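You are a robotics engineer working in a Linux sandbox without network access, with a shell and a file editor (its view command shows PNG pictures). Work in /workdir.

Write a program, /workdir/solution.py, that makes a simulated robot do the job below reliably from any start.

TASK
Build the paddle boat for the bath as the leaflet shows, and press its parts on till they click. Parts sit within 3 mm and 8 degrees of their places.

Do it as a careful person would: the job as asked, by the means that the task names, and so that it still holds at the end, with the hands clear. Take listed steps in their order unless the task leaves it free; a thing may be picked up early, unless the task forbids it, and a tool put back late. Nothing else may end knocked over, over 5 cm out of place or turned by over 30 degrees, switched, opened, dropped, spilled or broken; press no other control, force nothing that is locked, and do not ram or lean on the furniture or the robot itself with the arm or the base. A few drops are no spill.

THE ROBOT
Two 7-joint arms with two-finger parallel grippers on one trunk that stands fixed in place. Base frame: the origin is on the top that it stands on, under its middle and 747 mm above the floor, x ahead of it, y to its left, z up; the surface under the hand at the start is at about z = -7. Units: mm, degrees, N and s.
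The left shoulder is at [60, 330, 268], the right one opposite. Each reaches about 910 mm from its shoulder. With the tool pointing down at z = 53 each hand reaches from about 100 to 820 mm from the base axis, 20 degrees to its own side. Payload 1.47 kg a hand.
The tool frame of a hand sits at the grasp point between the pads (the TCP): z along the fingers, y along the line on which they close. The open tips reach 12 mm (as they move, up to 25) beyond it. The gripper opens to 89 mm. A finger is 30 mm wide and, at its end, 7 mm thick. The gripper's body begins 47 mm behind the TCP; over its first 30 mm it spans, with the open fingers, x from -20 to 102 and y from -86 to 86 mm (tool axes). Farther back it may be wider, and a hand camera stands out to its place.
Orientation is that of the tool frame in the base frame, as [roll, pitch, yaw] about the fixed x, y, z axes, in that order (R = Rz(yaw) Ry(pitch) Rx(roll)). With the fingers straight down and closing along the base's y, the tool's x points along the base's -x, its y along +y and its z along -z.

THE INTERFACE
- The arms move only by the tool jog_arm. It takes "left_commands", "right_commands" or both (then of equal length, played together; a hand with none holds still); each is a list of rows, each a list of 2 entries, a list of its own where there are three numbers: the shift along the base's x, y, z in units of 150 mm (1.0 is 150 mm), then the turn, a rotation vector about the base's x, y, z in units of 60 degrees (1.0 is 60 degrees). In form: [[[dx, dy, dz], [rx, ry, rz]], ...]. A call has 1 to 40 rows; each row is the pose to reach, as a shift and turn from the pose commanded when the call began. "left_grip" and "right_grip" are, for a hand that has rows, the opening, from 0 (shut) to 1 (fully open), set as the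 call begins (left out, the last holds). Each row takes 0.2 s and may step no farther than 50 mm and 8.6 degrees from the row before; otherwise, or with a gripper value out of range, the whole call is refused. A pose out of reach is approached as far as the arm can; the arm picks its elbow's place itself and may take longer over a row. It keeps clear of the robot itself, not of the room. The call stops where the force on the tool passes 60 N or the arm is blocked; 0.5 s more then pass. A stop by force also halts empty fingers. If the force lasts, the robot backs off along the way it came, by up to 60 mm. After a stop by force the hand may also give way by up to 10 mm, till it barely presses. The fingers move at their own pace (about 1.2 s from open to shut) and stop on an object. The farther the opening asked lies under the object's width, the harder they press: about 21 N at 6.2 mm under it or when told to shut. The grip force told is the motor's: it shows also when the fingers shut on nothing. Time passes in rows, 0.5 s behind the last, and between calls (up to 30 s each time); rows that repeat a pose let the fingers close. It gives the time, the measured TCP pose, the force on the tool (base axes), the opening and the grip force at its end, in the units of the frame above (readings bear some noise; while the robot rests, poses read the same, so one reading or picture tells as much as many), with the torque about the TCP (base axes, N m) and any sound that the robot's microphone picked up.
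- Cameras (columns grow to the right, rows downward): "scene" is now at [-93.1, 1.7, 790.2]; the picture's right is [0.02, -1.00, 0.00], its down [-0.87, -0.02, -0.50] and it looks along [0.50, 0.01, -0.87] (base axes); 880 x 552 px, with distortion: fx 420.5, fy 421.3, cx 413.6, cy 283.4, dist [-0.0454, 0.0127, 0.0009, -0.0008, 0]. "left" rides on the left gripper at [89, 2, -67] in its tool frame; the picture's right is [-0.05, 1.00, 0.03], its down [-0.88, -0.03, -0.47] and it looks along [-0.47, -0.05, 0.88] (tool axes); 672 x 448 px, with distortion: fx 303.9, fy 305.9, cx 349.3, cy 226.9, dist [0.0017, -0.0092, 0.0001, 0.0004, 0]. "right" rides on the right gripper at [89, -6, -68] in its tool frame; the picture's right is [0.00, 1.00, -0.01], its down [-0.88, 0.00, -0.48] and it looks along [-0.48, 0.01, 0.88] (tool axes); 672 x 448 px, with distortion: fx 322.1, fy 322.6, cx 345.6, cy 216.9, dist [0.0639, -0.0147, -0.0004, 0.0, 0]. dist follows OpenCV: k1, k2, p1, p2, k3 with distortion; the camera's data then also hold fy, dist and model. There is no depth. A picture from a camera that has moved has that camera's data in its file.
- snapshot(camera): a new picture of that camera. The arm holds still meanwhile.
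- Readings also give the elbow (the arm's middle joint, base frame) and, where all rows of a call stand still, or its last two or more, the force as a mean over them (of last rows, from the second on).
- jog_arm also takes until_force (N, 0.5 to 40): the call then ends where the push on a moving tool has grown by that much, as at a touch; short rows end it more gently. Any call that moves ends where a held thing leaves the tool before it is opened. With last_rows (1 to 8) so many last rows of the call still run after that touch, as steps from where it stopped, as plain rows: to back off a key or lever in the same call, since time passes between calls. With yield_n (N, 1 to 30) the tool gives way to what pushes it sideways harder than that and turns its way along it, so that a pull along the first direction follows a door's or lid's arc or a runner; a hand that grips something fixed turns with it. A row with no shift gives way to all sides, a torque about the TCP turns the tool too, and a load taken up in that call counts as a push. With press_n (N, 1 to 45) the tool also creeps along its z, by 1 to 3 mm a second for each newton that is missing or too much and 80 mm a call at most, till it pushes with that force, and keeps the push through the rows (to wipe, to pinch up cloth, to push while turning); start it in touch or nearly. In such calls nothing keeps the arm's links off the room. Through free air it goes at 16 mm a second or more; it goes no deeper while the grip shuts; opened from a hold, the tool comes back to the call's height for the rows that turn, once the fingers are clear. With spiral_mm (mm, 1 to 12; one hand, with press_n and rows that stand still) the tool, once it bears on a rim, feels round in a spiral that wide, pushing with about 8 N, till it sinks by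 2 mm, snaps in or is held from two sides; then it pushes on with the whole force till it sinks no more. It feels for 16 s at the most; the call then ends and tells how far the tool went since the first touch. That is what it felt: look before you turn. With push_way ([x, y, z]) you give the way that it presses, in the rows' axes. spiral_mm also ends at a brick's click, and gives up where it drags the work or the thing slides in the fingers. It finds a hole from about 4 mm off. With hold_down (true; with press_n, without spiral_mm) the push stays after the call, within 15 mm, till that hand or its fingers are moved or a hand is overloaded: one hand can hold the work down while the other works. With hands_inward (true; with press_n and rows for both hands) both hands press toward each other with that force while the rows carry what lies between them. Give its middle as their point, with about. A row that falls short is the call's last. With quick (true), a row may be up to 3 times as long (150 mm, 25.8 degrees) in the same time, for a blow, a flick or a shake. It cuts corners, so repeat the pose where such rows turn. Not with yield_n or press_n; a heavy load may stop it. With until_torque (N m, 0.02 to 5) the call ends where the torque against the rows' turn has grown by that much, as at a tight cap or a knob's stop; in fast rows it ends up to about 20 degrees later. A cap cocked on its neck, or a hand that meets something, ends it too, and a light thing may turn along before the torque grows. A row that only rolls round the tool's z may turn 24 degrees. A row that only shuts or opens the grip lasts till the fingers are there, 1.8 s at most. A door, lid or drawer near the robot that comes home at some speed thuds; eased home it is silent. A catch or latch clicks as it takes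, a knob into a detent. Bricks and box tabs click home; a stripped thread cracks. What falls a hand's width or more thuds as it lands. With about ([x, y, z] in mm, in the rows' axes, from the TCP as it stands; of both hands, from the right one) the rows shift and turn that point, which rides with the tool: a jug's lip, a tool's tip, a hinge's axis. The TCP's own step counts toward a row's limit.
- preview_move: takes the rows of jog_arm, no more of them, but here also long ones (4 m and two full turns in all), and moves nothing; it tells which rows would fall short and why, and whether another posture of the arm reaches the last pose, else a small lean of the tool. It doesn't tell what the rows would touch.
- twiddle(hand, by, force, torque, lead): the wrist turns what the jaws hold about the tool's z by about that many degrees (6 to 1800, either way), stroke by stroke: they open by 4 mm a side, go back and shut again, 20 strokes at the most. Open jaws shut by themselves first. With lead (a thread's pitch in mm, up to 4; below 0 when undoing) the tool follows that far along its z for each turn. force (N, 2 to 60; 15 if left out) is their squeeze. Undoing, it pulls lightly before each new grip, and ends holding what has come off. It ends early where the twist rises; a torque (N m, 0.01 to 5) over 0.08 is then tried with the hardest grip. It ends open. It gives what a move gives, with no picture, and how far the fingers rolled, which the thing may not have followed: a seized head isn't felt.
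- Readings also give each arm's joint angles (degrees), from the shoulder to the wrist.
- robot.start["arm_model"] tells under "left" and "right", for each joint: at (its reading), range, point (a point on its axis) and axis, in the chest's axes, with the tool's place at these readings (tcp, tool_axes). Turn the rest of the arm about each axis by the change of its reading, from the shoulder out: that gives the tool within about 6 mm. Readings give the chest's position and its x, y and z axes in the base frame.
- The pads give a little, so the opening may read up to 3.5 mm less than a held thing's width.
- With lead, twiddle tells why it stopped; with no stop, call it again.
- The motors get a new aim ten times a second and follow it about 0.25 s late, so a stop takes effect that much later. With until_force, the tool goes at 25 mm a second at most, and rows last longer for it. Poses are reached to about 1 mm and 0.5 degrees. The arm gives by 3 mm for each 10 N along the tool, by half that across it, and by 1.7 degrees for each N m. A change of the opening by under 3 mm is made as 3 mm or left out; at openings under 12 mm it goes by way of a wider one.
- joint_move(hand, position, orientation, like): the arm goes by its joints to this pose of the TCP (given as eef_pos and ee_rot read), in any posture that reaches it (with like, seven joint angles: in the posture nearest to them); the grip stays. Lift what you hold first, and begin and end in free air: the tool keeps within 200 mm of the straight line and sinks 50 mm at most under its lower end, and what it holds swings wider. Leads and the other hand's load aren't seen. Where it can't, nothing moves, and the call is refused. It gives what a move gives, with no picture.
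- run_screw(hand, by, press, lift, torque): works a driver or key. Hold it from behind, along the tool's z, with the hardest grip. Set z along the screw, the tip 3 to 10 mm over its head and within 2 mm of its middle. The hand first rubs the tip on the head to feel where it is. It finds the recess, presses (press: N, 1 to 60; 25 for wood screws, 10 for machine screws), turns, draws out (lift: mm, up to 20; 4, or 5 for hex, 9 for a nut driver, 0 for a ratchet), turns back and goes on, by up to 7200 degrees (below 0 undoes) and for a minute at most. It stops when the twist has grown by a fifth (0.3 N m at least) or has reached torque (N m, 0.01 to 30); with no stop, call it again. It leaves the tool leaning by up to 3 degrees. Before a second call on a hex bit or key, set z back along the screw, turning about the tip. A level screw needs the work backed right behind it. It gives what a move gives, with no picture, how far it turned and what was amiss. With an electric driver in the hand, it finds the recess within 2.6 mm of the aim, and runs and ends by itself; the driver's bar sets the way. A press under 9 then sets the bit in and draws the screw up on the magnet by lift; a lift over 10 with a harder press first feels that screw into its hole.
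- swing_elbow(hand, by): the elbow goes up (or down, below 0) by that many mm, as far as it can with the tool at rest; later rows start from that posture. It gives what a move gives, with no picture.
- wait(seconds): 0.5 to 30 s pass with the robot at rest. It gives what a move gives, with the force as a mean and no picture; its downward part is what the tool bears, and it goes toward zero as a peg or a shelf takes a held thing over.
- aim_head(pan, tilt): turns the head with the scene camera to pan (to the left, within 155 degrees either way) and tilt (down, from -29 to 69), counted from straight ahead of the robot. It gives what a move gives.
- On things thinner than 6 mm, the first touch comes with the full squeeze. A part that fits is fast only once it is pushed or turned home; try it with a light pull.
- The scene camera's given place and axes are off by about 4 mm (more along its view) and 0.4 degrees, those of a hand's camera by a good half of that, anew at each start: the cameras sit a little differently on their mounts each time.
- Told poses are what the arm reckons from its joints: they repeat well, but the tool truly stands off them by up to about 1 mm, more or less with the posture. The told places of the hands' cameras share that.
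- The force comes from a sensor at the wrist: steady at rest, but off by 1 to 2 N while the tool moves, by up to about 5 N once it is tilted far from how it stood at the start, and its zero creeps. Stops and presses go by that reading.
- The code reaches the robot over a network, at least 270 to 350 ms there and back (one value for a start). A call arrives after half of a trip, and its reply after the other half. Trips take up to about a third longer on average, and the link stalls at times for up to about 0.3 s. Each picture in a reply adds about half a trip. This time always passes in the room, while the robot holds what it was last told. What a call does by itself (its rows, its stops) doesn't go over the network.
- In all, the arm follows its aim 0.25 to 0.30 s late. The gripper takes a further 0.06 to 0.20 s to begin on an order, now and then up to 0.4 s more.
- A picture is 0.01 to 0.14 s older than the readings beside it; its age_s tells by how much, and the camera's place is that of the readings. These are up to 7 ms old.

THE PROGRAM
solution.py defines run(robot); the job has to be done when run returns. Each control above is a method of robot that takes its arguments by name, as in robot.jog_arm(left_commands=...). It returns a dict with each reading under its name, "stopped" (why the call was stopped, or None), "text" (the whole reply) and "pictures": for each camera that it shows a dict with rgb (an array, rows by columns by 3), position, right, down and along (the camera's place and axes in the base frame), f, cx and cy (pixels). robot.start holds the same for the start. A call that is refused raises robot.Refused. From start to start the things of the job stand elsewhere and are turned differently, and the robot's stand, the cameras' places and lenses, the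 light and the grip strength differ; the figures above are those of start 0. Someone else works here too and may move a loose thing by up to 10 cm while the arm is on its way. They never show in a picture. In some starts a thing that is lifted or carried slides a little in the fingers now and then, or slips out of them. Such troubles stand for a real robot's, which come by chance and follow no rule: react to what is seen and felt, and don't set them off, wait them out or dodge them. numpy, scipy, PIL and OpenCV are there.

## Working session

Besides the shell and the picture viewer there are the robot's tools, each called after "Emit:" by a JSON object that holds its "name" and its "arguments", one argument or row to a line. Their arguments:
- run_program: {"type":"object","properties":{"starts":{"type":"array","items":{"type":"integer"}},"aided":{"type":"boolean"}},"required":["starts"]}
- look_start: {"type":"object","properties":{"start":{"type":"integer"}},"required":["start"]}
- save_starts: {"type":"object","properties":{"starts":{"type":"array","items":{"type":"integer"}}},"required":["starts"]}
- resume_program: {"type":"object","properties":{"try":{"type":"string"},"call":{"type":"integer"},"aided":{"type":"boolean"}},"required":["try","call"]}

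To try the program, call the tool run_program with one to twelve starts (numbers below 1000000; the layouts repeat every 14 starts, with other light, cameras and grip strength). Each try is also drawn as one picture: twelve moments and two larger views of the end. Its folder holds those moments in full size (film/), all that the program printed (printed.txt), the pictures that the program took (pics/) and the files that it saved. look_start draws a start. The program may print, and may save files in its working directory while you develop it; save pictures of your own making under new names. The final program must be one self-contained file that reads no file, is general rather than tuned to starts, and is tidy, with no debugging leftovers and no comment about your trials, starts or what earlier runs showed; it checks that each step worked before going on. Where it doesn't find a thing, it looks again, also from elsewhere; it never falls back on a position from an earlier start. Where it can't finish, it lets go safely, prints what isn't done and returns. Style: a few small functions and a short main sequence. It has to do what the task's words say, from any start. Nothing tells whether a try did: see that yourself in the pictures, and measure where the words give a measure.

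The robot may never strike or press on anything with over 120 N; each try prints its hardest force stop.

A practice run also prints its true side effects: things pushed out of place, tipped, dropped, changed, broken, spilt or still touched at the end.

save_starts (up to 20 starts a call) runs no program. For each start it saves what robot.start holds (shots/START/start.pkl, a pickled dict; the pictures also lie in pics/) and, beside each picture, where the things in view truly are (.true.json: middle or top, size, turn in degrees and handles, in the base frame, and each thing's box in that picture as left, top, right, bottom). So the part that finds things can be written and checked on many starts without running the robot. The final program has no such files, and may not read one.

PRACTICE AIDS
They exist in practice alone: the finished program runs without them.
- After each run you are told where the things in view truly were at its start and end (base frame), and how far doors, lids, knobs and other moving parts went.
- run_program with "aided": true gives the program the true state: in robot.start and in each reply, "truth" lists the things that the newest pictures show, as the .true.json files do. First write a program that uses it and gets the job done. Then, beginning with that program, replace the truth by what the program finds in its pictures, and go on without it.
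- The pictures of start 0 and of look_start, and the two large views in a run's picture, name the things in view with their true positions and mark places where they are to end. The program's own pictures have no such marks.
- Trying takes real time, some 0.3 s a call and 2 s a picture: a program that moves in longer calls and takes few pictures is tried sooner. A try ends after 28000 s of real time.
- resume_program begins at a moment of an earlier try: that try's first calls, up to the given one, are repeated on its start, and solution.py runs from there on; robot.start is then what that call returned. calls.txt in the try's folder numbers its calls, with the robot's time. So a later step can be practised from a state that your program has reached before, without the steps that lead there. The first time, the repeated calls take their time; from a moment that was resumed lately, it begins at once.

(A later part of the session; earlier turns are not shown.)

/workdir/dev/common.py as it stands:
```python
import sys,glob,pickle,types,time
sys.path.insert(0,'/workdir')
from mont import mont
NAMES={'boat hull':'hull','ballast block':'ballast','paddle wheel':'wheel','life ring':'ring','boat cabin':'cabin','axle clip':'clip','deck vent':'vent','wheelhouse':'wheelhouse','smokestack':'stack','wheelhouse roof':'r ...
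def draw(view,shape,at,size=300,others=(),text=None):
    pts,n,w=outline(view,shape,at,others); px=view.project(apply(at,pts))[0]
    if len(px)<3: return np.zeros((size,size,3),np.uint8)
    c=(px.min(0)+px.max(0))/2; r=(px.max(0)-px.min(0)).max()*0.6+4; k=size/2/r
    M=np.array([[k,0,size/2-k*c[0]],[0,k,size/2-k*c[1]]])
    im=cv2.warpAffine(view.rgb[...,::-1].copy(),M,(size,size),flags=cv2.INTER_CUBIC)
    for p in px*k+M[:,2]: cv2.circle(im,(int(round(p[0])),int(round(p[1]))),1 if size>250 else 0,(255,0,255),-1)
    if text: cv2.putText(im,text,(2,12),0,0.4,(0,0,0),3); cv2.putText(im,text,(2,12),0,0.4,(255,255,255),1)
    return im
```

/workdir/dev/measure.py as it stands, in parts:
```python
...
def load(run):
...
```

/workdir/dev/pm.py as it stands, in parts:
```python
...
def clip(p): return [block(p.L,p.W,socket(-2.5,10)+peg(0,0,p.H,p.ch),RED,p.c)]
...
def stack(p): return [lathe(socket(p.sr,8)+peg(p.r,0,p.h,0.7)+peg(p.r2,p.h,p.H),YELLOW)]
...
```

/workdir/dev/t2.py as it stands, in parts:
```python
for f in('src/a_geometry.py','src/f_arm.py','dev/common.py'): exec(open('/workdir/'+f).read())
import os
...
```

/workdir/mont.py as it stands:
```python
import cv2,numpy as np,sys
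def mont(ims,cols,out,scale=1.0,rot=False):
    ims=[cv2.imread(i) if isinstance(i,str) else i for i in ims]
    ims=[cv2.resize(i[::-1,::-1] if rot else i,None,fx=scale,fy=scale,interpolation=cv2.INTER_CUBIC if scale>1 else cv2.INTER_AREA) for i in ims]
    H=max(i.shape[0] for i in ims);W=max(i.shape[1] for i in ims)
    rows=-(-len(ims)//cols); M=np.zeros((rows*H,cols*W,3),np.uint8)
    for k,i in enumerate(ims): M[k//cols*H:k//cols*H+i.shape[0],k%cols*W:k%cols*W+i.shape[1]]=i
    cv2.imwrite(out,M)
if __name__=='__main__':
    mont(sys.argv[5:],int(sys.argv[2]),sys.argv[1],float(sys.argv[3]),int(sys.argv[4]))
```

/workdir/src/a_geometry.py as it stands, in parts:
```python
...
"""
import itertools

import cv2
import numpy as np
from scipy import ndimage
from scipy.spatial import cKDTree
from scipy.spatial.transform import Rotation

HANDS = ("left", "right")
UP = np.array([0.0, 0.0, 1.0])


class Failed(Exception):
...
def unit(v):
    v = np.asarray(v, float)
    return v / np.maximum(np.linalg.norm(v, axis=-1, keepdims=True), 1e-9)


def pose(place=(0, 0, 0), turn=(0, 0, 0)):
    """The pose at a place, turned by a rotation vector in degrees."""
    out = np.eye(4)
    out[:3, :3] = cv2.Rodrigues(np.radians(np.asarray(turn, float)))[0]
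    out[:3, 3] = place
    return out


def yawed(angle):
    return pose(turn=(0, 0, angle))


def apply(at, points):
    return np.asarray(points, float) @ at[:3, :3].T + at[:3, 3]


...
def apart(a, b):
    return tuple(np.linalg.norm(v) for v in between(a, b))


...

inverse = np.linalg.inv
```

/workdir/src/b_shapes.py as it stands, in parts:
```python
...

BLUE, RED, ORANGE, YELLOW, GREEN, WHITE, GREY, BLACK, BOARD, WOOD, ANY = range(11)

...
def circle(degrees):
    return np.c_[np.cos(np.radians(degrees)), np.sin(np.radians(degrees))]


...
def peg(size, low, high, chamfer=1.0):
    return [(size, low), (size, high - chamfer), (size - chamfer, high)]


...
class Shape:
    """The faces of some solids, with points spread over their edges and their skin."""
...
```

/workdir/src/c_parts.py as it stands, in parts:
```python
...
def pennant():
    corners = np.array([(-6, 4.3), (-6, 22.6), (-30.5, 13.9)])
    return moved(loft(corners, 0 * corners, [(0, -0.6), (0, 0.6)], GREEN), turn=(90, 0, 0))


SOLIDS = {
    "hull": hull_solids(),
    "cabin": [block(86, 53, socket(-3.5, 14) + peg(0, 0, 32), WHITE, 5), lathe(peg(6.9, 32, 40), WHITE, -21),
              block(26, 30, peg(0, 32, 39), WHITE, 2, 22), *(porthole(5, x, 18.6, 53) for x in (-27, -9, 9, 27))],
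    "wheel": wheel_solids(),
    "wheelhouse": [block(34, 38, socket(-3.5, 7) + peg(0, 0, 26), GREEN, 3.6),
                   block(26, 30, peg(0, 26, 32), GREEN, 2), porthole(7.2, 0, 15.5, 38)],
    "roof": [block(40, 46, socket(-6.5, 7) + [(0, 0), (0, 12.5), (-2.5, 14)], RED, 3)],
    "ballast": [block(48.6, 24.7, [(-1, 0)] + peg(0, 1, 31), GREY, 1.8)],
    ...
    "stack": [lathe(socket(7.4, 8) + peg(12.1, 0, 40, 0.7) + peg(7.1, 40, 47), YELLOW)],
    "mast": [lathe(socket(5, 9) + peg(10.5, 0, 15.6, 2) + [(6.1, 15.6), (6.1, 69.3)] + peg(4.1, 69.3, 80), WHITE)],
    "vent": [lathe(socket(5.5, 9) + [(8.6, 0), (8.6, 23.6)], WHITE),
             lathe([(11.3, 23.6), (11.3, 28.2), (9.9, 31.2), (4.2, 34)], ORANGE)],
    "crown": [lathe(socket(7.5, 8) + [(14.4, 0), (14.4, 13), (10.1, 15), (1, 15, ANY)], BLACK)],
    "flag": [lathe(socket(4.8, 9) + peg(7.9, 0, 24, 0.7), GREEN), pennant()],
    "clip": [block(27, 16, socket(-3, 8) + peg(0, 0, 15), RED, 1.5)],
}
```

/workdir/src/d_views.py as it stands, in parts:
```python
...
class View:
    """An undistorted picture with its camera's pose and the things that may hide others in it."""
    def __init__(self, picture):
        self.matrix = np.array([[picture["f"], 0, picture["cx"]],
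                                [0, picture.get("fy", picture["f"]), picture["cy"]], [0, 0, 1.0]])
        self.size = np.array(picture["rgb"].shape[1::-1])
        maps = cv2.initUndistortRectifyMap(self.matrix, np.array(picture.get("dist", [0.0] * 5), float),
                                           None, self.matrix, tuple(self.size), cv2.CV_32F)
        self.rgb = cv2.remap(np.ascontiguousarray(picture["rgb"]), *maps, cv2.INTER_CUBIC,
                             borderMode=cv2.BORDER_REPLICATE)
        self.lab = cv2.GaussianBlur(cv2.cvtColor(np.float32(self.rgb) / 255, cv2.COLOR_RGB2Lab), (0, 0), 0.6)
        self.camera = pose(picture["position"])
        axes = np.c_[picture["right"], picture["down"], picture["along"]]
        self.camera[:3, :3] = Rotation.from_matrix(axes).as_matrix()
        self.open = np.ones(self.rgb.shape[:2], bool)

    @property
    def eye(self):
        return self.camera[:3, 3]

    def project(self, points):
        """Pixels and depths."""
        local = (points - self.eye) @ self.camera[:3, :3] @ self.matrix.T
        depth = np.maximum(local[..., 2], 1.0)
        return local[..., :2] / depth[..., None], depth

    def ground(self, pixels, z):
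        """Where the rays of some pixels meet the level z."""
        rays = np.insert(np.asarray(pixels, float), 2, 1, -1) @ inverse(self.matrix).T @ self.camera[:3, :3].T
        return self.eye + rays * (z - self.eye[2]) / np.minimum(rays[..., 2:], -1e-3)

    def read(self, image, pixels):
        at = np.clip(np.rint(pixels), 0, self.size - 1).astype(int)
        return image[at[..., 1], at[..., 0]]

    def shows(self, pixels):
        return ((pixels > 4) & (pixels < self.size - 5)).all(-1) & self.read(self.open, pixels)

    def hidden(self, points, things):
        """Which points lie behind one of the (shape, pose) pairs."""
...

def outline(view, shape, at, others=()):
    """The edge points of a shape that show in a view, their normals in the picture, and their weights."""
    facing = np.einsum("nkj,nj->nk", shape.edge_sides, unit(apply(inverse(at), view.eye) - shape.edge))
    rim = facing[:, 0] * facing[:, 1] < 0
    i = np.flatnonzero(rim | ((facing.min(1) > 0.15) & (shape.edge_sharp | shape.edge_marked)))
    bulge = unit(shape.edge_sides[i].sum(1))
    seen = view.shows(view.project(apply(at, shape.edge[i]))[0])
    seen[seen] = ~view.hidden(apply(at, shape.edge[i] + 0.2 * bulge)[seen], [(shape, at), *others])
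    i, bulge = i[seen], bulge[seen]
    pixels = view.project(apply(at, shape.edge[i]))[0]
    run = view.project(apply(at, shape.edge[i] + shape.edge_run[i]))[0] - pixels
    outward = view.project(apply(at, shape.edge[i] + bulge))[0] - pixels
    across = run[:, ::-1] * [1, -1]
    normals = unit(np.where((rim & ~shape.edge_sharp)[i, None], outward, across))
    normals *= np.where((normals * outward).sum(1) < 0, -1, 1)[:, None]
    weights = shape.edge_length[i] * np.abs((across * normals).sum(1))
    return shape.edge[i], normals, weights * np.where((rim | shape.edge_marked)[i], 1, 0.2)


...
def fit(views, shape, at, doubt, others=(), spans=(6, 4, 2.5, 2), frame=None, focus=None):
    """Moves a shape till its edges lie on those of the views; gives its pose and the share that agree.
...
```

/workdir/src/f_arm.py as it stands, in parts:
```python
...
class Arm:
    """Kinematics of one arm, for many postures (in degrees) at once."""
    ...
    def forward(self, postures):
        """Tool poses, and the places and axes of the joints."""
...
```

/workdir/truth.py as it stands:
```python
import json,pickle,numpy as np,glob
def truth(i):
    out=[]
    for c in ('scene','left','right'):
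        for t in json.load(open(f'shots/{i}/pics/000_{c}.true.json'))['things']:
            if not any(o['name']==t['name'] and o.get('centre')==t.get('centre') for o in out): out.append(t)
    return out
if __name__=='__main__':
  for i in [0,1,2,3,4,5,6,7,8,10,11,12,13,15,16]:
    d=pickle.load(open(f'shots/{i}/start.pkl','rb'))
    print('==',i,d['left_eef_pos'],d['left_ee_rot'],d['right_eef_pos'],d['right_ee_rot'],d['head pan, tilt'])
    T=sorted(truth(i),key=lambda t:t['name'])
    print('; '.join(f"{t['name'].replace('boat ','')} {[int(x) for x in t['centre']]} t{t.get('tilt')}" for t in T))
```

View /workdir/v/a.png

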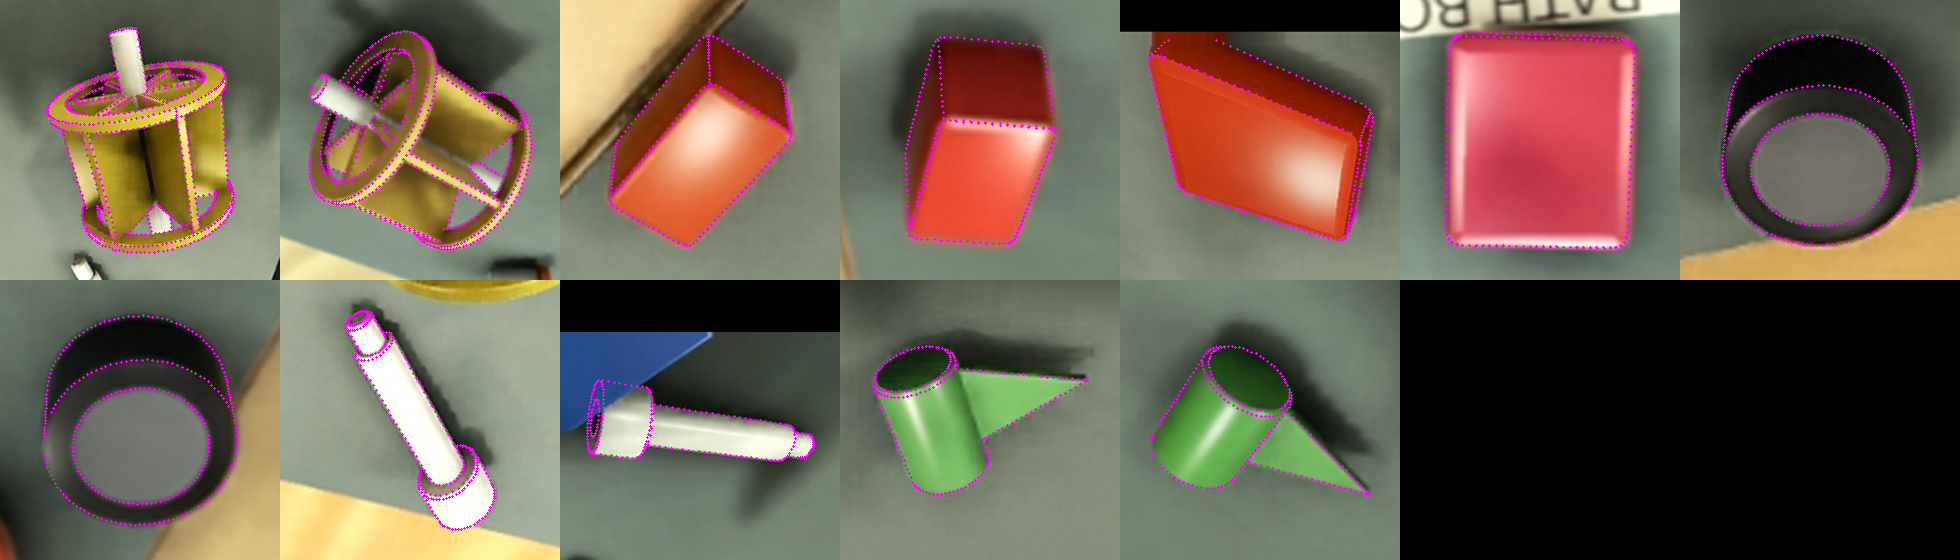

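```bash
cd /workdir && cat > dev/t6.py <<'E'
for f in('src/a_geometry.py','src/b_shapes.py','src/c_parts.py','src/d_views.py','dev/common.py'): exec(open('/workdir/'+f).read())
from truth import truth
import os,collections
np.set_printoptions(suppress=True,precision=1,linewidth=200)
ids=sorted(int(d) for d in os.listdir('shots') if os.path.exists(f'shots/{d}/start.pkl'))
S=collections.defaultdict(list); B={}
for i in ids:
    T=truth(i); H=[t for t in T if 'hull' in t['name']]
    if not H: continue
    s=H[0]['size'][0]/252.3
    for t in T:
        if t['name'] in NAMES: S[NAMES[t['name']]].append(np.array(t['size'])/s)
        if 'board' in t['name'] or 'leaf' in t['name']: B[i%14,t['name']]=(i,t['centre'],t['size'],t['yaw'])
    if i<14: print(i,'hull',H[0]['centre'],H[0]['yaw'],H[0]['tilt'])
    if i%14==0: print('   wheel',[(t['centre'],t['yaw'],t['tilt']) for t in T if 'paddle' in t['name']])
for k,v in S.items():
    sh=Shape(SOLIDS[k]); print(k,len(v),np.mean(v,0),np.std(v,0),np.ptp(sh.corners,axis=0),len(sh.faces),len(sh.edge),len(sh.skin))
for k in sorted(B): print(k,B[k])
E
python3 dev/t6.py; python3 mont.py v/b.png 4 0.55 0 $(for i in 1 2 3 4 5 6 7 8 10 11 12 13; do echo shots/$i/pics/000_scene.png; done)
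```

```text
0 hull [538.0, 41.0, 24.0] 6.0 0
   wheel [([956.0, 172.0, 23.0], 23.0, 180)]
1 hull [283.0, 321.0, 31.0] -153.0 0
2 hull [530.0, -60.0, 27.0] 1.0 0
3 hull [271.0, 365.0, 23.0] -99.0 0
4 hull [468.0, 46.0, 23.0] 16.0 0
5 hull [263.0, 388.0, 28.0] 75.0 0
6 hull [536.0, -153.0, 26.0] -9.0 0
7 hull [251.0, 374.0, 25.0] -92.0 0
8 hull [550.0, -261.0, 25.0] 81.0 0
10 hull [262.0, 379.0, 27.0] 43.0 0
11 hull [247.0, 390.0, 30.0] -87.0 0
12 hull [509.0, 50.0, 28.0] 25.0 0
13 hull [238.0, 361.0, 24.0] -75.0 0
   wheel [([916.0, 154.0, 22.0], -158.0, 60)]
   wheel [([951.0, 169.0, 23.0], 23.0, 162)]
   wheel [([955.0, 176.0, 23.0], 25.0, 180)]
hull 37 [252.3  80.   46.2] [0.  0.3 0.3] [252.5  80.   46. ] 1298 5283 2256
ballast 33 [48.7 24.5 31.1] [0.3 0.3 0.2] [48.6 24.7 31. ] 96 1072 300
wheel 37 [55.2 78.1 55.2] [0.3 0.3 0.3] [55.6 78.  55.3] 744 4920 872
ring 36 [41.7 41.7 12.1] [0.3 0.3 0.3] [43.4 43.2 11.6] 1080 3120 300
cabin 37 [86.1 52.9 40.1] [0.3 0.3 0.3] [86.  53.2 40. ] 852 5445 1241
clip 74 [27.  16.  15.1] [0.3 0.3 0.3] [27. 16. 15.] 120 1050 300
vent 74 [23.1 23.1 34.1] [0.3 0.3 0.2] [22.6 22.5 34. ] 480 3090 300
wheelhouse 36 [34.1 38.1 32.1] [0.2 0.3 0.2] [34.  38.2 32. ] 312 3000 440
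stack 36 [23.8 23.8 47.2] [0.3 0.3 0.3] [24.2 24.1 47. ] 480 2370 300
roof 36 [40.  45.8 14.1] [0.3 0.3 0.3] [40. 46. 14.] 120 1156 300
crown 37 [28.8 28.8 15.1] [0.3 0.3 0.3] [28.8 28.6 15. ] 360 2041 300
duck 37 [24.8 24.8 44.1] [0.3 0.3 0.3] [27.4 24.9 44. ] 1260 4110 300
mast 37 [20.7 20.7 80. ] [0.3 0.3 0.3] [21.  20.9 80. ] 600 2070 300
flag 36 [38.1 15.8 24. ] [0.3 0.3 0.3] [38.4 15.7 24. ] 312 1798 300
(1, 'bath boat board') (15, [421.0, 290.0, 3.0], [678.0, 329.0, 7.0], -102.0)
(1, 'boat leaflet') (15, [695.0, 242.0, 126.0], [401.0, 184.0, 253.0], -101.0)
(3, 'bath boat board') (5001, [329.0, 367.0, -2.0], [672.0, 318.0, 7.0], -92.0)
(3, 'boat leaflet') (654321, [612.0, 344.0, 127.0], [421.0, 193.0, 266.0], -93.0)
(5, 'bath boat board') (19, [357.0, 350.0, 1.0], [664.0, 339.0, 7.0], -94.0)
```

View /workdir/v/b.png

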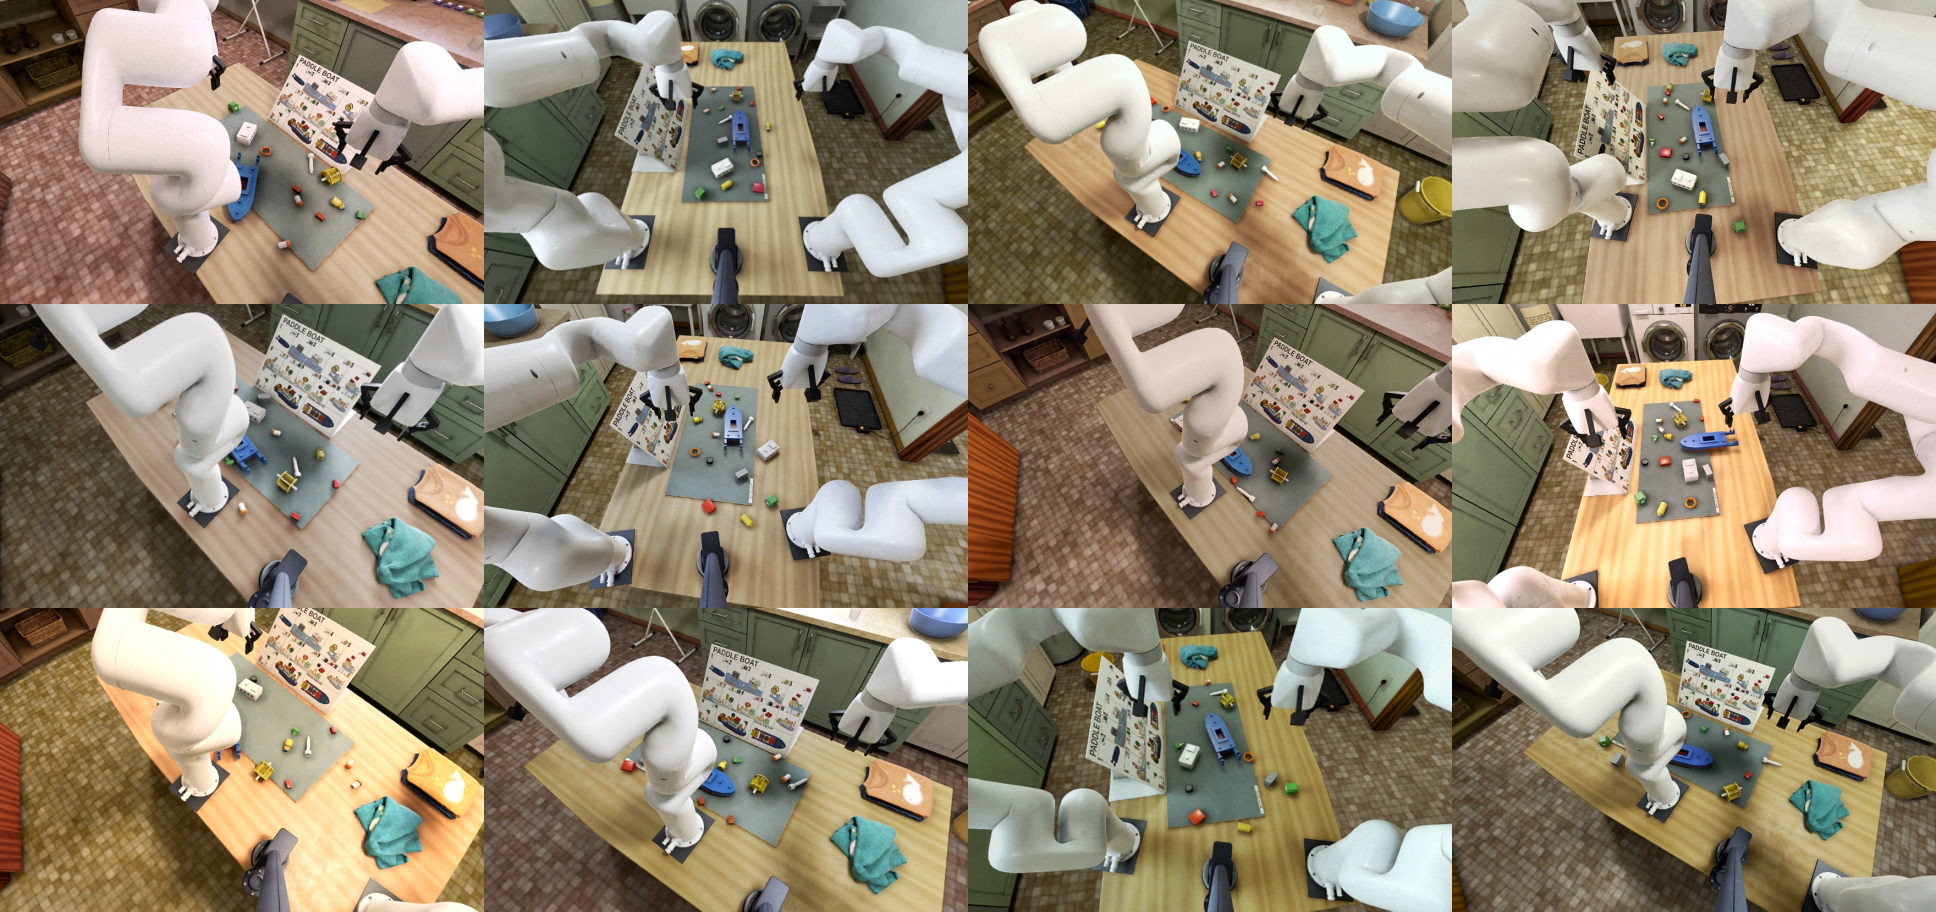

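```bash
cd /workdir && cat > dev/t7.py <<'E'
for f in('src/a_geometry.py','src/b_shapes.py','src/c_parts.py','src/d_views.py','dev/common.py'): exec(open('/workdir/'+f).read())
from truth import truth
import os,collections
np.set_printoptions(suppress=True,precision=2,linewidth=200)
ids=sorted(int(d) for d in os.listdir('shots') if os.path.exists(f'shots/{d}/start.pkl'))
C=collections.defaultdict(list); refs=[]; TP={}
for i in ids:
    T=truth(i); H=[t for t in T if 'hull' in t['name']][0]; s=H['size'][0]/252.3
    st=pickle.load(open(f'shots/{i}/start.pkl','rb')); V=[View(st['pictures'][h]) for h in HANDS]
    for v in V:
        g=np.array([(x,y,0) for x in range(-200,201,8) for y in range(-200,201,8)])+[*H['centre'][:2],3]
        px=v.project(g)[0]; c=v.read(cv2.blur(v.rgb,(5,5)),px[v.shows(px)]).astype(float); c=c[(c.min(1)>0.6*c.max(1))&(c.min(1)>45)&(c.max(1)<245)]
        v.ref=None
        if len(c)<700: continue
        w=c[:,0]/c[:,1:].mean(1); c=c[np.argsort(w)[len(w)//20:len(w)//3]]; v.ref=np.median(c,0); refs.append(v.ref/v.ref[1])
        v.hsv=cv2.cvtColor(np.float32(v.rgb/v.ref*[0.92,1,0.95]),cv2.COLOR_RGB2HSV)
    V=[v for v in V if v.ref is not None]
    for t in T:
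        if t['name'] not in NAMES: continue
        name=NAMES[t['name']]; sh=Shape(SOLIDS[name],s); c=np.array(t['centre'])
        for v in V:
            if not v.shows(v.project(c)[0]) or np.linalg.norm(v.eye-c)>560: continue
            if t['tilt']<30: R=[yawed(t['yaw'])]
            else: R=[yawed(t['yaw']+k)@pose(turn=(0,t['tilt'],0))@yawed(r) for k in (0,90,180,270) for r in((90,270) if name=='flag' else [0])]
            A,q=max((fit([v],sh,pose(c)@r@pose(-sh.middle),[3,3,0,0,0,3,0],spans=(4,3,2)) for r in R),key=lambda r:r[1])
            if q<0.6: continue
            P=apply(A,sh.skin); ok=(sh.skin_normals@A[:3,:3].T*unit(v.eye-P)).sum(1)>0.5; ok[ok]=~v.hidden(P[ok],[(sh,A)]); ok&=v.shows(v.project(P)[0])
            for col in set(sh.skin_colours[ok]): C[name,col].append(v.read(v.hsv,v.project(P[ok&(sh.skin_colours==col)])[0]))
print('ref',np.percentile(refs,[0,10,50,90,100],axis=0).T)
N='BLUE RED ORANGE YELLOW GREEN WHITE GREY BLACK BOARD WOOD ANY'.split()
for (n,c),v in sorted(C.items(),key=lambda k:k[0][1]):
    if c==ANY: continue
    a=np.concatenate(v); a[:,0]=(a[:,0]+60)%360-60
    print(n,N[c],len(v),*np.percentile(a,[8,25,50,75,92],axis=0).T.round(2))
E
time python3 dev/t7.py
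```

```text
ref [[0.83 0.87 0.91 0.99 1.04]
 [1.   1.   1.   1.   1.  ]
 [0.81 0.86 0.93 1.01 1.07]]
hull BLUE 26 [207.91 213.47 217.53 220.88 225.65] [0.18 0.36 0.55 0.65 0.76] [0.53 1.13 1.34 1.51 1.68]
duck BLUE 17 [ 44.22 212.67 217.   220.88 227.16] [0.13 0.27 0.45 0.56 0.72] [0.32 0.62 0.78 1.   1.39]
clip RED 22 [-4.49 -1.89  1.86  8.81 13.37] [0.36 0.53 0.65 0.78 0.89] [0.44 0.66 1.28 1.55 1.84]
roof RED 17 [-10.22   2.02   5.86   8.9   13.73] [0.4  0.59 0.69 0.75 0.83] [1.05 1.3  1.43 1.56 1.9 ]
ring ORANGE 29 [18.01 21.87 26.03 30.26 37.25] [0.46 0.6  0.68 0.77 0.88] [0.93 1.22 1.43 1.61 2.03]
vent ORANGE 23 [11.99 17.71 22.04 26.01 31.58] [0.23 0.52 0.66 0.75 0.84] [0.75 1.04 1.33 1.53 1.71]
duck YELLOW 17 [37.67 42.64 47.72 51.84 56.96] [0.43 0.54 0.66 0.75 0.84] [0.79 1.09 1.49 1.72 1.93]
stack YELLOW 17 [42.95 48.72 53.15 56.35 61.81] [0.2  0.36 0.53 0.67 0.8 ] [0.84 1.27 1.48 1.64 1.78]
wheel YELLOW 9 [37.27 41.74 45.04 48.43 50.89] [0.52 0.66 0.77 0.86 0.98] [0.51 0.74 1.04 1.35 1.59]
flag GREEN 24 [ 96.91 101.   105.72 110.57 114.85] [0.27 0.35 0.43 0.5  0.62] [0.44 0.9  1.15 1.32 1.52]
wheelhouse GREEN 14 [ 89.97  99.46 104.57 112.47 120.69] [0.18 0.29 0.41 0.56 0.67] [0.33 0.66 1.21 1.41 1.61]
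cabin WHITE 28 [-10.57  20.99  45.68 205.7  236.48] [0.01 0.03 0.04 0.06 0.12] [1.18 1.51 1.66 1.91 2.19]
vent WHITE 23 [-10.36  22.18  33.   126.73 231.82] [0.02 0.04 0.06 0.09 0.13] [1.   1.42 1.63 1.75 1.92]
mast WHITE 14 [ 18.11  33.24  46.34 201.72 253.31] [0.02 0.04 0.07 0.09 0.11] [1.12 1.41 1.75 1.91 2.23]
wheel WHITE 9 [20.17 34.14 41.53 48.66 83.51] [0.03 0.07 0.13 0.31 0.74] [0.7  1.12 1.38 1.7  1.97]
ballast GREY 23 [-27.3   17.83  52.66 220.17 268.94] [0.01 0.02 0.03 0.05 0.1 ] [1.05 1.24 1.35 1.51 1.61]
crown BLACK 33 [-14.98  26.59  61.75 160.53 222.6 ] [0.02 0.05 0.08 0.15 0.36] [0.04 0.18 0.34 0.51 0.86]
real	0m8.874s
user	0m16.322s
sys	0m0.212s
```

```bash
cd /workdir && python3 - <<'E'
import re
p='src/c_parts.py'; s=open(p).read()
s=s.replace('[(0, 0), (0, 12.5), (-2.5, 14)], RED, 3)','[(0, 0), (0, 12), (-2.5, 14)], RED, 3)').replace('peg(10.5, 0, 15.6, 2)','peg(10.5, 0, 15.6)').replace('(14.4, 13), (10.1, 15)','(14.4, 14.3), (10.1, 15)').replace('peg(0, 0, 15), RED, 1.5)','peg(0, 0, 15, 0.7), RED, 1.5)').replace('(0, -0.6), (0, 0.6)','(0, -0.4), (0, 0.4)')
s+='''
# turn: degrees about z after which it looks the same (0: round).
# rests: (tilt, roll) in which it can lie, the usual ones first.
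# holds: (way the jaws close or None for any, width, half length of the faces, their lower and upper z).
Kind = namedtuple("Kind", "colour turn rests holds")
BOX_RESTS = [(0, 0), (180, 0), (90, 0), (90, 90)]
KINDS = {
    "hull": Kind(BLUE, 360, [(0, 0)], [(90, 27.2, 8, 24, 35)]),
    "cabin": Kind(WHITE, 360, BOX_RESTS + [(90, 180), (90, 270)], [(90, 53, 14, 8, 31)]),
    "wheel": Kind(YELLOW, 180, [(0, 0), (15, 0), (30, 0), (45, 0), (54, 90)], [(90, 44, 14, 38, 55)]),
    "wheelhouse": Kind(GREEN, 180, BOX_RESTS, [(0, 34, 14, 5, 25), (90, 38, 13, 5, 25)]),
    "roof": Kind(RED, 180, BOX_RESTS, [(0, 40, 14, 1, 12), (90, 46, 14, 1, 12)]),
    "ballast": Kind(GREY, 180, [(0, 0), (90, 0), (90, 90)], [(90, 24.6, 14, 18, 30), (0, 48.7, 10, 18, 30)]),
    "ring": Kind(ORANGE, 0, [(0, 0)], [(None, 42.5, 0, 2, 10)]),
    "duck": Kind(YELLOW, 360, [(98, roll) for roll in range(0, 360, 45)] + [(0, 0)], [(None, 24.8, 0, 3, 19)]),
    "stack": Kind(YELLOW, 0, [(90, 0), (0, 0)], [(None, 24, 0, 14, 39)]),
    "mast": Kind(WHITE, 0, [(94.7, 0), (0, 0)], [(None, 12.2, 0, 36, 66)]),
    "vent": Kind(ORANGE, 0, [(83.5, 0), (0, 0)], [(None, 22.8, 0, 23.6, 28.2), (None, 17.2, 0, 8, 23)]),
    "crown": Kind(BLACK, 0, [(0, 0), (180, 0), (90, 0)], [(None, 28.8, 0, 1, 14)]),
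    "flag": Kind(GREEN, 360, [(90, 90), (90, 270), (0, 0), (180, 0)], [(90, 15.8, 0, 4, 23), (0, 38.2, 0, 9, 19)]),
    "clip": Kind(RED, 180, BOX_RESTS, [(0, 27, 6.5, 1, 14), (90, 16, 12, 1, 14)]),
}
'''
open(p,'w').write(s)
p='src/a_geometry.py'; s=open(p).read()
s=s.replace('import itertools\n','import itertools\nfrom collections import namedtuple\n').replace('from scipy.spatial import cKDTree\n','from scipy.sparse.csgraph import dijkstra\nfrom scipy.spatial import cKDTree\nfrom scipy.spatial.distance import cdist\n')
s=s.replace('''inverse = np.linalg.inv
''','''def grid(*axes):
    return np.stack(np.meshgrid(*axes, indexing="ij"), -1).reshape(-1, len(axes)).astype(float)


def draw_by_weight(weights, count):
    """So many indices, spread evenly by weight."""
    return np.searchsorted(np.cumsum(weights), (np.arange(count) + 0.5) / count * np.sum(weights))
''').replace('UP = np.array([0.0, 0.0, 1.0])\n','UP = np.array([0.0, 0.0, 1.0])\ninverse, norm = np.linalg.inv, np.linalg.norm\n')
open(p,'w').write(s)
for p in('src/a_geometry.py','src/b_shapes.py','src/d_views.py','src/f_arm.py'):
    s=open(p).read(); s=s.replace('np.linalg.norm(','norm('); open(p,'w').write(s)
p='src/b_shapes.py'; s=open(p).read()
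s=s.replace('BOARD, WOOD, ANY = range(11)','BOARD, ANY = range(10)'); open(p,'w').write(s)
p='src/d_views.py'; s=open(p).read()
s=s.replace('def outline(view, shape, at, others=()):','def outline(view, shape, at, others=(), most=1500):').replace('''    bulge = unit(shape.edge_sides[i].sum(1))
''','''    stride = 1 + len(i) // most
    i = i[::stride]
    bulge = unit(shape.edge_sides[i].sum(1))
''').replace('weights = shape.edge_length[i] *','weights = stride * shape.edge_length[i] *')
s=s.replace('''        self.open = np.ones(self.rgb.shape[:2], bool)
''','''        self.open = np.ones(self.rgb.shape[:2], bool)
        self.colours = self.edges = None
''')
s=s.replace('''    def ground(self, pixels, z):
        """Where the rays of some pixels meet the level z."""
        rays = np.insert(np.asarray(pixels, float), 2, 1, -1) @ inverse(self.matrix).T @ self.camera[:3, :3].T
        return self.eye + rays * (z - self.eye[2]) / np.minimum(rays[..., 2:], -1e-3)

    def read(self, image, pixels):
        at = np.clip(np.rint(pixels), 0, self.size - 1).astype(int)
        return image[at[..., 1], at[..., 0]]
''','''    def read(self, image, pixels, *layer):
        at = np.clip(np.rint(pixels), 0, self.size - 1).astype(int)
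        return image[(*layer, at[..., 1], at[..., 0])]

    def cover(self, corners):
        """Leaves out the part of the picture that a convex body hides."""
        pixels, depth = self.project(corners)
        if depth.min() > 10:
            cv2.fillConvexPoly(self.open.view(np.uint8), cv2.convexHull(np.int32(pixels)), 0)
''')
open(p,'w').write(s)
E
cat > src/e_finding.py <<'E'


# ---------------------------------------------------------------- finding things

BOARD_TINT = np.array([0.92, 1.0, 0.95])
MAP_X, MAP_Y = np.arange(-40, 1080, 4), np.arange(-900, 900, 4)


def within(value, low, high, soft):
    return np.clip(np.minimum(value - low, high - value) / soft + 0.5, 0, 1)


def board_tint(views, middle):
    """The board's colour in one camera: the least red of the dull colours round a point on it."""
    points = middle + grid(range(-200, 201, 8), range(-200, 201, 8), [0])
    seen = [(view, view.project(points)[0]) for view in views]
    rgb = np.concatenate([view.read(cv2.blur(view.rgb, (5, 5)), at[view.shows(at)]) for view, at in seen]) + 1.0
    rgb = rgb[(rgb.min(1) > 0.65 * rgb.max(1)) & (rgb.min(1) > 45) & (rgb.max(1) < 245)]
    if len(rgb) < 300:
        return BOARD_TINT
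    rgb = rgb[np.argsort(rgb[:, 0] / rgb[:, 1:].mean(1))[len(rgb) // 10:len(rgb) // 2]]
    return np.median(rgb / rgb[:, 1:2], axis=0)


def classify(view, tint):
    """Gives a view its maps of the kit's colours and of edges in eight directions."""
    rgb = np.float32((cv2.GaussianBlur(view.rgb, (0, 0), 0.8) + 1.0) / tint)
    hue, sat, value = cv2.split(cv2.cvtColor(rgb * np.float32(BOARD_TINT), cv2.COLOR_RGB2HSV))
    hue = (hue + 60) % 360 - 60
    board = within(np.ptp(np.log(cv2.blur(rgb, (5, 5))), axis=2), -1, 0.1, 0.04) * (value > 35) * view.open
    value /= np.median(value[board > 0.5]) if board.mean() > 0.05 else 0.7 * np.median(value)
    warm = (hue > 10) & (hue < 55) & (sat > 0.15)
    vivid = within(sat, 0.35, 2, 0.15)
    if warm.mean() > 0.08:
        vivid *= within(np.hypot((hue - np.median(hue[warm])) / 7, (sat - np.median(sat[warm])) / 0.13), 1, 99, 0.6)
    pale = within(sat, -1, 0.17, 0.08)
    view.colours = np.uint8(255 * np.array([
        within(hue, 197, 245, 10) * within(sat, 0.2, 2, 0.1), within(hue, -30, 15, 6) * within(sat, 0.3, 2, 0.15),
        within(hue, 11, 38, 6) * vivid, within(hue, 37, 68, 6) * vivid,
        within(hue, 80, 140, 10) * within(sat, 0.22, 2, 0.1), pale * within(value, 1.2, 9, 0.3),
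        np.maximum(pale * within(value, 1.12, 1.9, 0.2), 0.6 * pale * (1 - board)),
        within(value, -1, 0.55, 0.3) * within(sat * value, -1, 0.12, 0.08), board * within(value, 0.4, 1.5, 0.2)]))
    across, down = (cv2.Sobel(view.lab, -1, *order, scale=1 / 8) for order in ((1, 0), (0, 1)))
    slopes = np.array([((np.float32(c) * across + np.float32(s) * down) ** 2).sum(2)
                       for c, s in circle(np.arange(8) * 22.5)])
    edges = np.uint8(255 * slopes / (slopes + 4 * np.roll(slopes, 4, 0) + 12))
    view.edges = np.array([cv2.dilate(layer, np.ones((3, 3))) for layer in edges])


def colour_map(views, colour, z):
    """How much of a colour the views show at each point of the level z."""
    points, total, weight = grid(MAP_X, MAP_Y, [z]), 0, 1e-3
    for view in views:
        pixels = view.project(points)[0]
        trust = view.shows(pixels) * (300 / norm(points - view.eye, axis=1)) ** 3
        total, weight = total + trust * view.read(view.colours, pixels, colour) / 255, weight + trust
    return (total / weight).reshape(len(MAP_X), -1)


def blobs(views, colour, z, radius):
    """Places where a patch of a colour stands out, the clearest first."""
    shown = colour_map(views, colour, z)
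    peaks = ndimage.gaussian_filter(shown, radius / 12) - ndimage.gaussian_filter(shown, radius / 4)
    i, j = np.nonzero((peaks == ndimage.maximum_filter(peaks, int(radius / 4) * 2 + 1)) & (peaks > 0.04))
    return np.c_[MAP_X[i], MAP_Y[j], np.full(len(i), z)][np.argsort(-peaks[i, j])]


def colour_share(view, shape, at, offsets, others=()):
    """For some offsets in the picture, how much of a shape's visible skin has its colour."""
    points = apply(at, shape.skin)
    facing = (shape.skin_normals @ at[:3, :3].T * unit(view.eye - points)).sum(1)
    rarity = np.bincount(shape.skin_colours)[shape.skin_colours] ** -0.5
    i = draw_by_weight(facing * (facing > 0.3) * (shape.skin_colours != ANY) * rarity, 48)
    i = i[view.shows(view.project(points[i])[0]) & ~view.hidden(points[i], [(shape, at), *others])]
    hits = view.read(view.colours, view.project(points[i])[0] + offsets[:, None], shape.skin_colours[i])
    return (hits.sum(1) / 255 + 0.5) / (len(i) + 1)


def edge_share(view, shape, at, offsets):
    """For some offsets in the picture, how much of a shape's outline lies near like edges."""
    points, normals, weights = outline(view, shape, at, most=90)
    way = np.rint(np.arctan2(normals[:, 1], normals[:, 0]) * 8 / np.pi).astype(int) % 8
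    hits = view.read(view.edges, view.project(apply(at, points))[0] + offsets[:, None], way)
    return hits @ weights / (255 * weights.sum() + 1)


def resting(shape, turned, place):
    """The pose in which a shape, turned so, rests with its middle over a place."""
    corners, middle = apply(turned, shape.corners), apply(turned, shape.middle)
    return pose(place - np.array([*middle[:2], corners[:, 2].min()])) @ turned


def guesses(views, part, rests, place, levels):
    """The likeliest few poses of a part that rests near a place, on one of some levels."""
    shape, found = part.shape, []
    steps = np.linspace(-1, 1, 17) * (8 + 0.45 * shape.radius)
    shifts = grid(steps, steps, np.subtract(levels, levels[0]))
    for tilt, roll in rests:
        turn = 360 if tilt % 180 and (roll or part.name != "wheel") else part.kind.turn
        for yaw in np.arange(0, turn or 1, np.clip(450 // shape.radius, 5, 15)):
            at = resting(shape, yawed(yaw) @ pose(turn=(0, tilt, 0)) @ yawed(roll), [*place[:2], levels[0]])
            middle, score = apply(at, shape.middle), 0
            for view in views:
                offsets = view.project(middle + shifts)[0] - view.project(middle)[0]
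                score += edge_share(view, shape, at, offsets) * (0.3 + colour_share(view, shape, at, offsets))
            found.append((score.max(), pose(shifts[score.argmax()]) @ at))
    found.sort(key=lambda pair: -pair[0])
    distinct = []
    for score, at in found:
        if score > 0.8 * found[0][0] and len(distinct) < 5 and all(apart(at, other)[1] > 25 for other in distinct):
            distinct.append(at)
    return distinct


Match = namedtuple("Match", "evidence share at")


def refine(views, shape, at, others, doubt=(4, 4, 2, 6, 6, 8, 0), **options):
    """Fits a shape and tells how well, and over how long an outline, its edges and colours agree."""
    at, share = fit(views, shape, at, doubt, others, **options)
    lengths = [outline(view, shape, at, others)[2].sum() + 1e-6 for view in views]
    colours = [colour_share(view, shape, at, np.zeros((1, 2)), others)[0] for view in views]
    share *= np.interp(np.average(colours, weights=lengths), [0.1, 0.5, 1], [0, 0.9, 1])
    return Match((share - 0.45) * np.sqrt(np.mean(lengths)), share, at)


def best_views(views, point, others, count=3):
    seen = [v for v in views if v.shows(v.project(point)[0]) and not v.hidden(point[None], others)[0]]
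    return sorted(seen, key=lambda view: norm(view.eye - point))[:count]
E
cat > dev/t8.py <<'E'
for f in('src/a_geometry.py','src/b_shapes.py','src/f_arm.py','dev/common.py'): exec(open('/workdir/'+f).read())
np.set_printoptions(suppress=True,precision=1,linewidth=200)
s=pickle.load(open('shots/0/start.pkl','rb')); C=pose(s['chest position']); C[:3,:3]=np.transpose(s['chest axes']); A=Arm(s['arm_model']['left'],C)
for q in([0,-20,0,110,0,90,0],[0,-10,0,75,0,57,0],[0,-25,0,75,0,100,0],[0,-30,0,130,0,60,0],[0,-30,0,130,0,80,0],[0,-40,0,140,0,52,0],[0,-20,0,120,0,52,0],[0,-20,0,125,0,50,0],[0,-45,0,140,0,85,0]):
    T,P,ax=A.forward(q); print(q,T[0,:3,3]-[60,330,0],T[0,:3,2],'cam',apply(T[0],[89,0,-67])-[60,330,0])
print(P[0]-[60,330,0],ax[0])
A=Arm(s['arm_model']['right'],C);T,P,ax=A.forward(q);print(P[0]-[60,-330,0],ax[0])
E
python3 dev/t8.py; python3 mont.py v/b.png 2 1.1 0 shots/1/pics/000_scene.png shots/8/pics/000_scene.png shots/13/pics/000_scene.png runs/007_start12/film/$(ls runs/007_start12/film | tail -1)
```

```text
[0, -20, 0, 110, 0, 90, 0] [367.8  -0.  392.2] [ 0. -0. -1.] cam [456.8  -0.1 459.2]
[0, -10, 0, 75, 0, 57, 0] [528.3  -0.1 714.4] [ 0.8 -0.  -0.5] cam [518.6  -0.1 825.4]
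[0, -25, 0, 75, 0, 100, 0] [325.7   0.  659.7] [ 0.5 -0.  -0.9] cam [369.3  -0.  762.2]
[0, -30, 0, 130, 0, 60, 0] [405.7  -0.  359.1] [ 0.3 -0.  -0.9] cam [466.4  -0.1 452.5]
[0, -30, 0, 130, 0, 80, 0] [325.9  -0.  318.2] [ 0. -0. -1.] cam [414.9  -0.1 385.2]
[0, -40, 0, 140, 0, 52, 0] [385.8  -0.  360.9] [ 0.5 -0.  -0.9] cam [432.9  -0.1 461.9]
[0, -20, 0, 120, 0, 52, 0] [483.1  -0.1 396. ] [ 0.5 -0.  -0.9] cam [530.2  -0.1 497. ]
[0, -20, 0, 125, 0, 50, 0] [473.4  -0.1 356.1] [ 0.4 -0.  -0.9] cam [525.7  -0.1 454.4]
[0, -45, 0, 140, 0, 85, 0] [254.1   0.  313. ] [ 0. -0. -1.] cam [343.1  -0.  380. ]
[[   0.3    0.1  268.1]
 [   0.3    0.1  268.1]
 [-206.9    0.1  475.3]
 [-169.8    0.1  512.5]
 [ 178.1   -0.   559.8]
 [ 178.1   -0.   559.8]
 [ 254.1   -0.   462.8]] [[ 0.   0.  -1. ]
 [ 0.   1.   0. ]
 [ 0.7 -0.  -0.7]
 [ 0.   1.  -0. ]
 [-1.   0.   0.1]
 [ 0.   1.  -0. ]
 [-0.   0.   1. ]]
[[  -0.1    0.1  268.1]
 [  -0.1    0.1  268.1]
 [-207.3    0.2  475.3]
 [-170.2    0.1  512.5]
 [ 177.7   -0.   559.8]
 [ 177.7   -0.   559.8]
 [ 253.8   -0.   462.8]] [[ 0.   0.   1. ]
 [ 0.   1.   0. ]
 [-0.7  0.   0.7]
 [ 0.   1.   0. ]
 [ 1.  -0.  -0.1]
 [ 0.   1.  -0. ]
 [ 0.   0.  -1. ]]
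```

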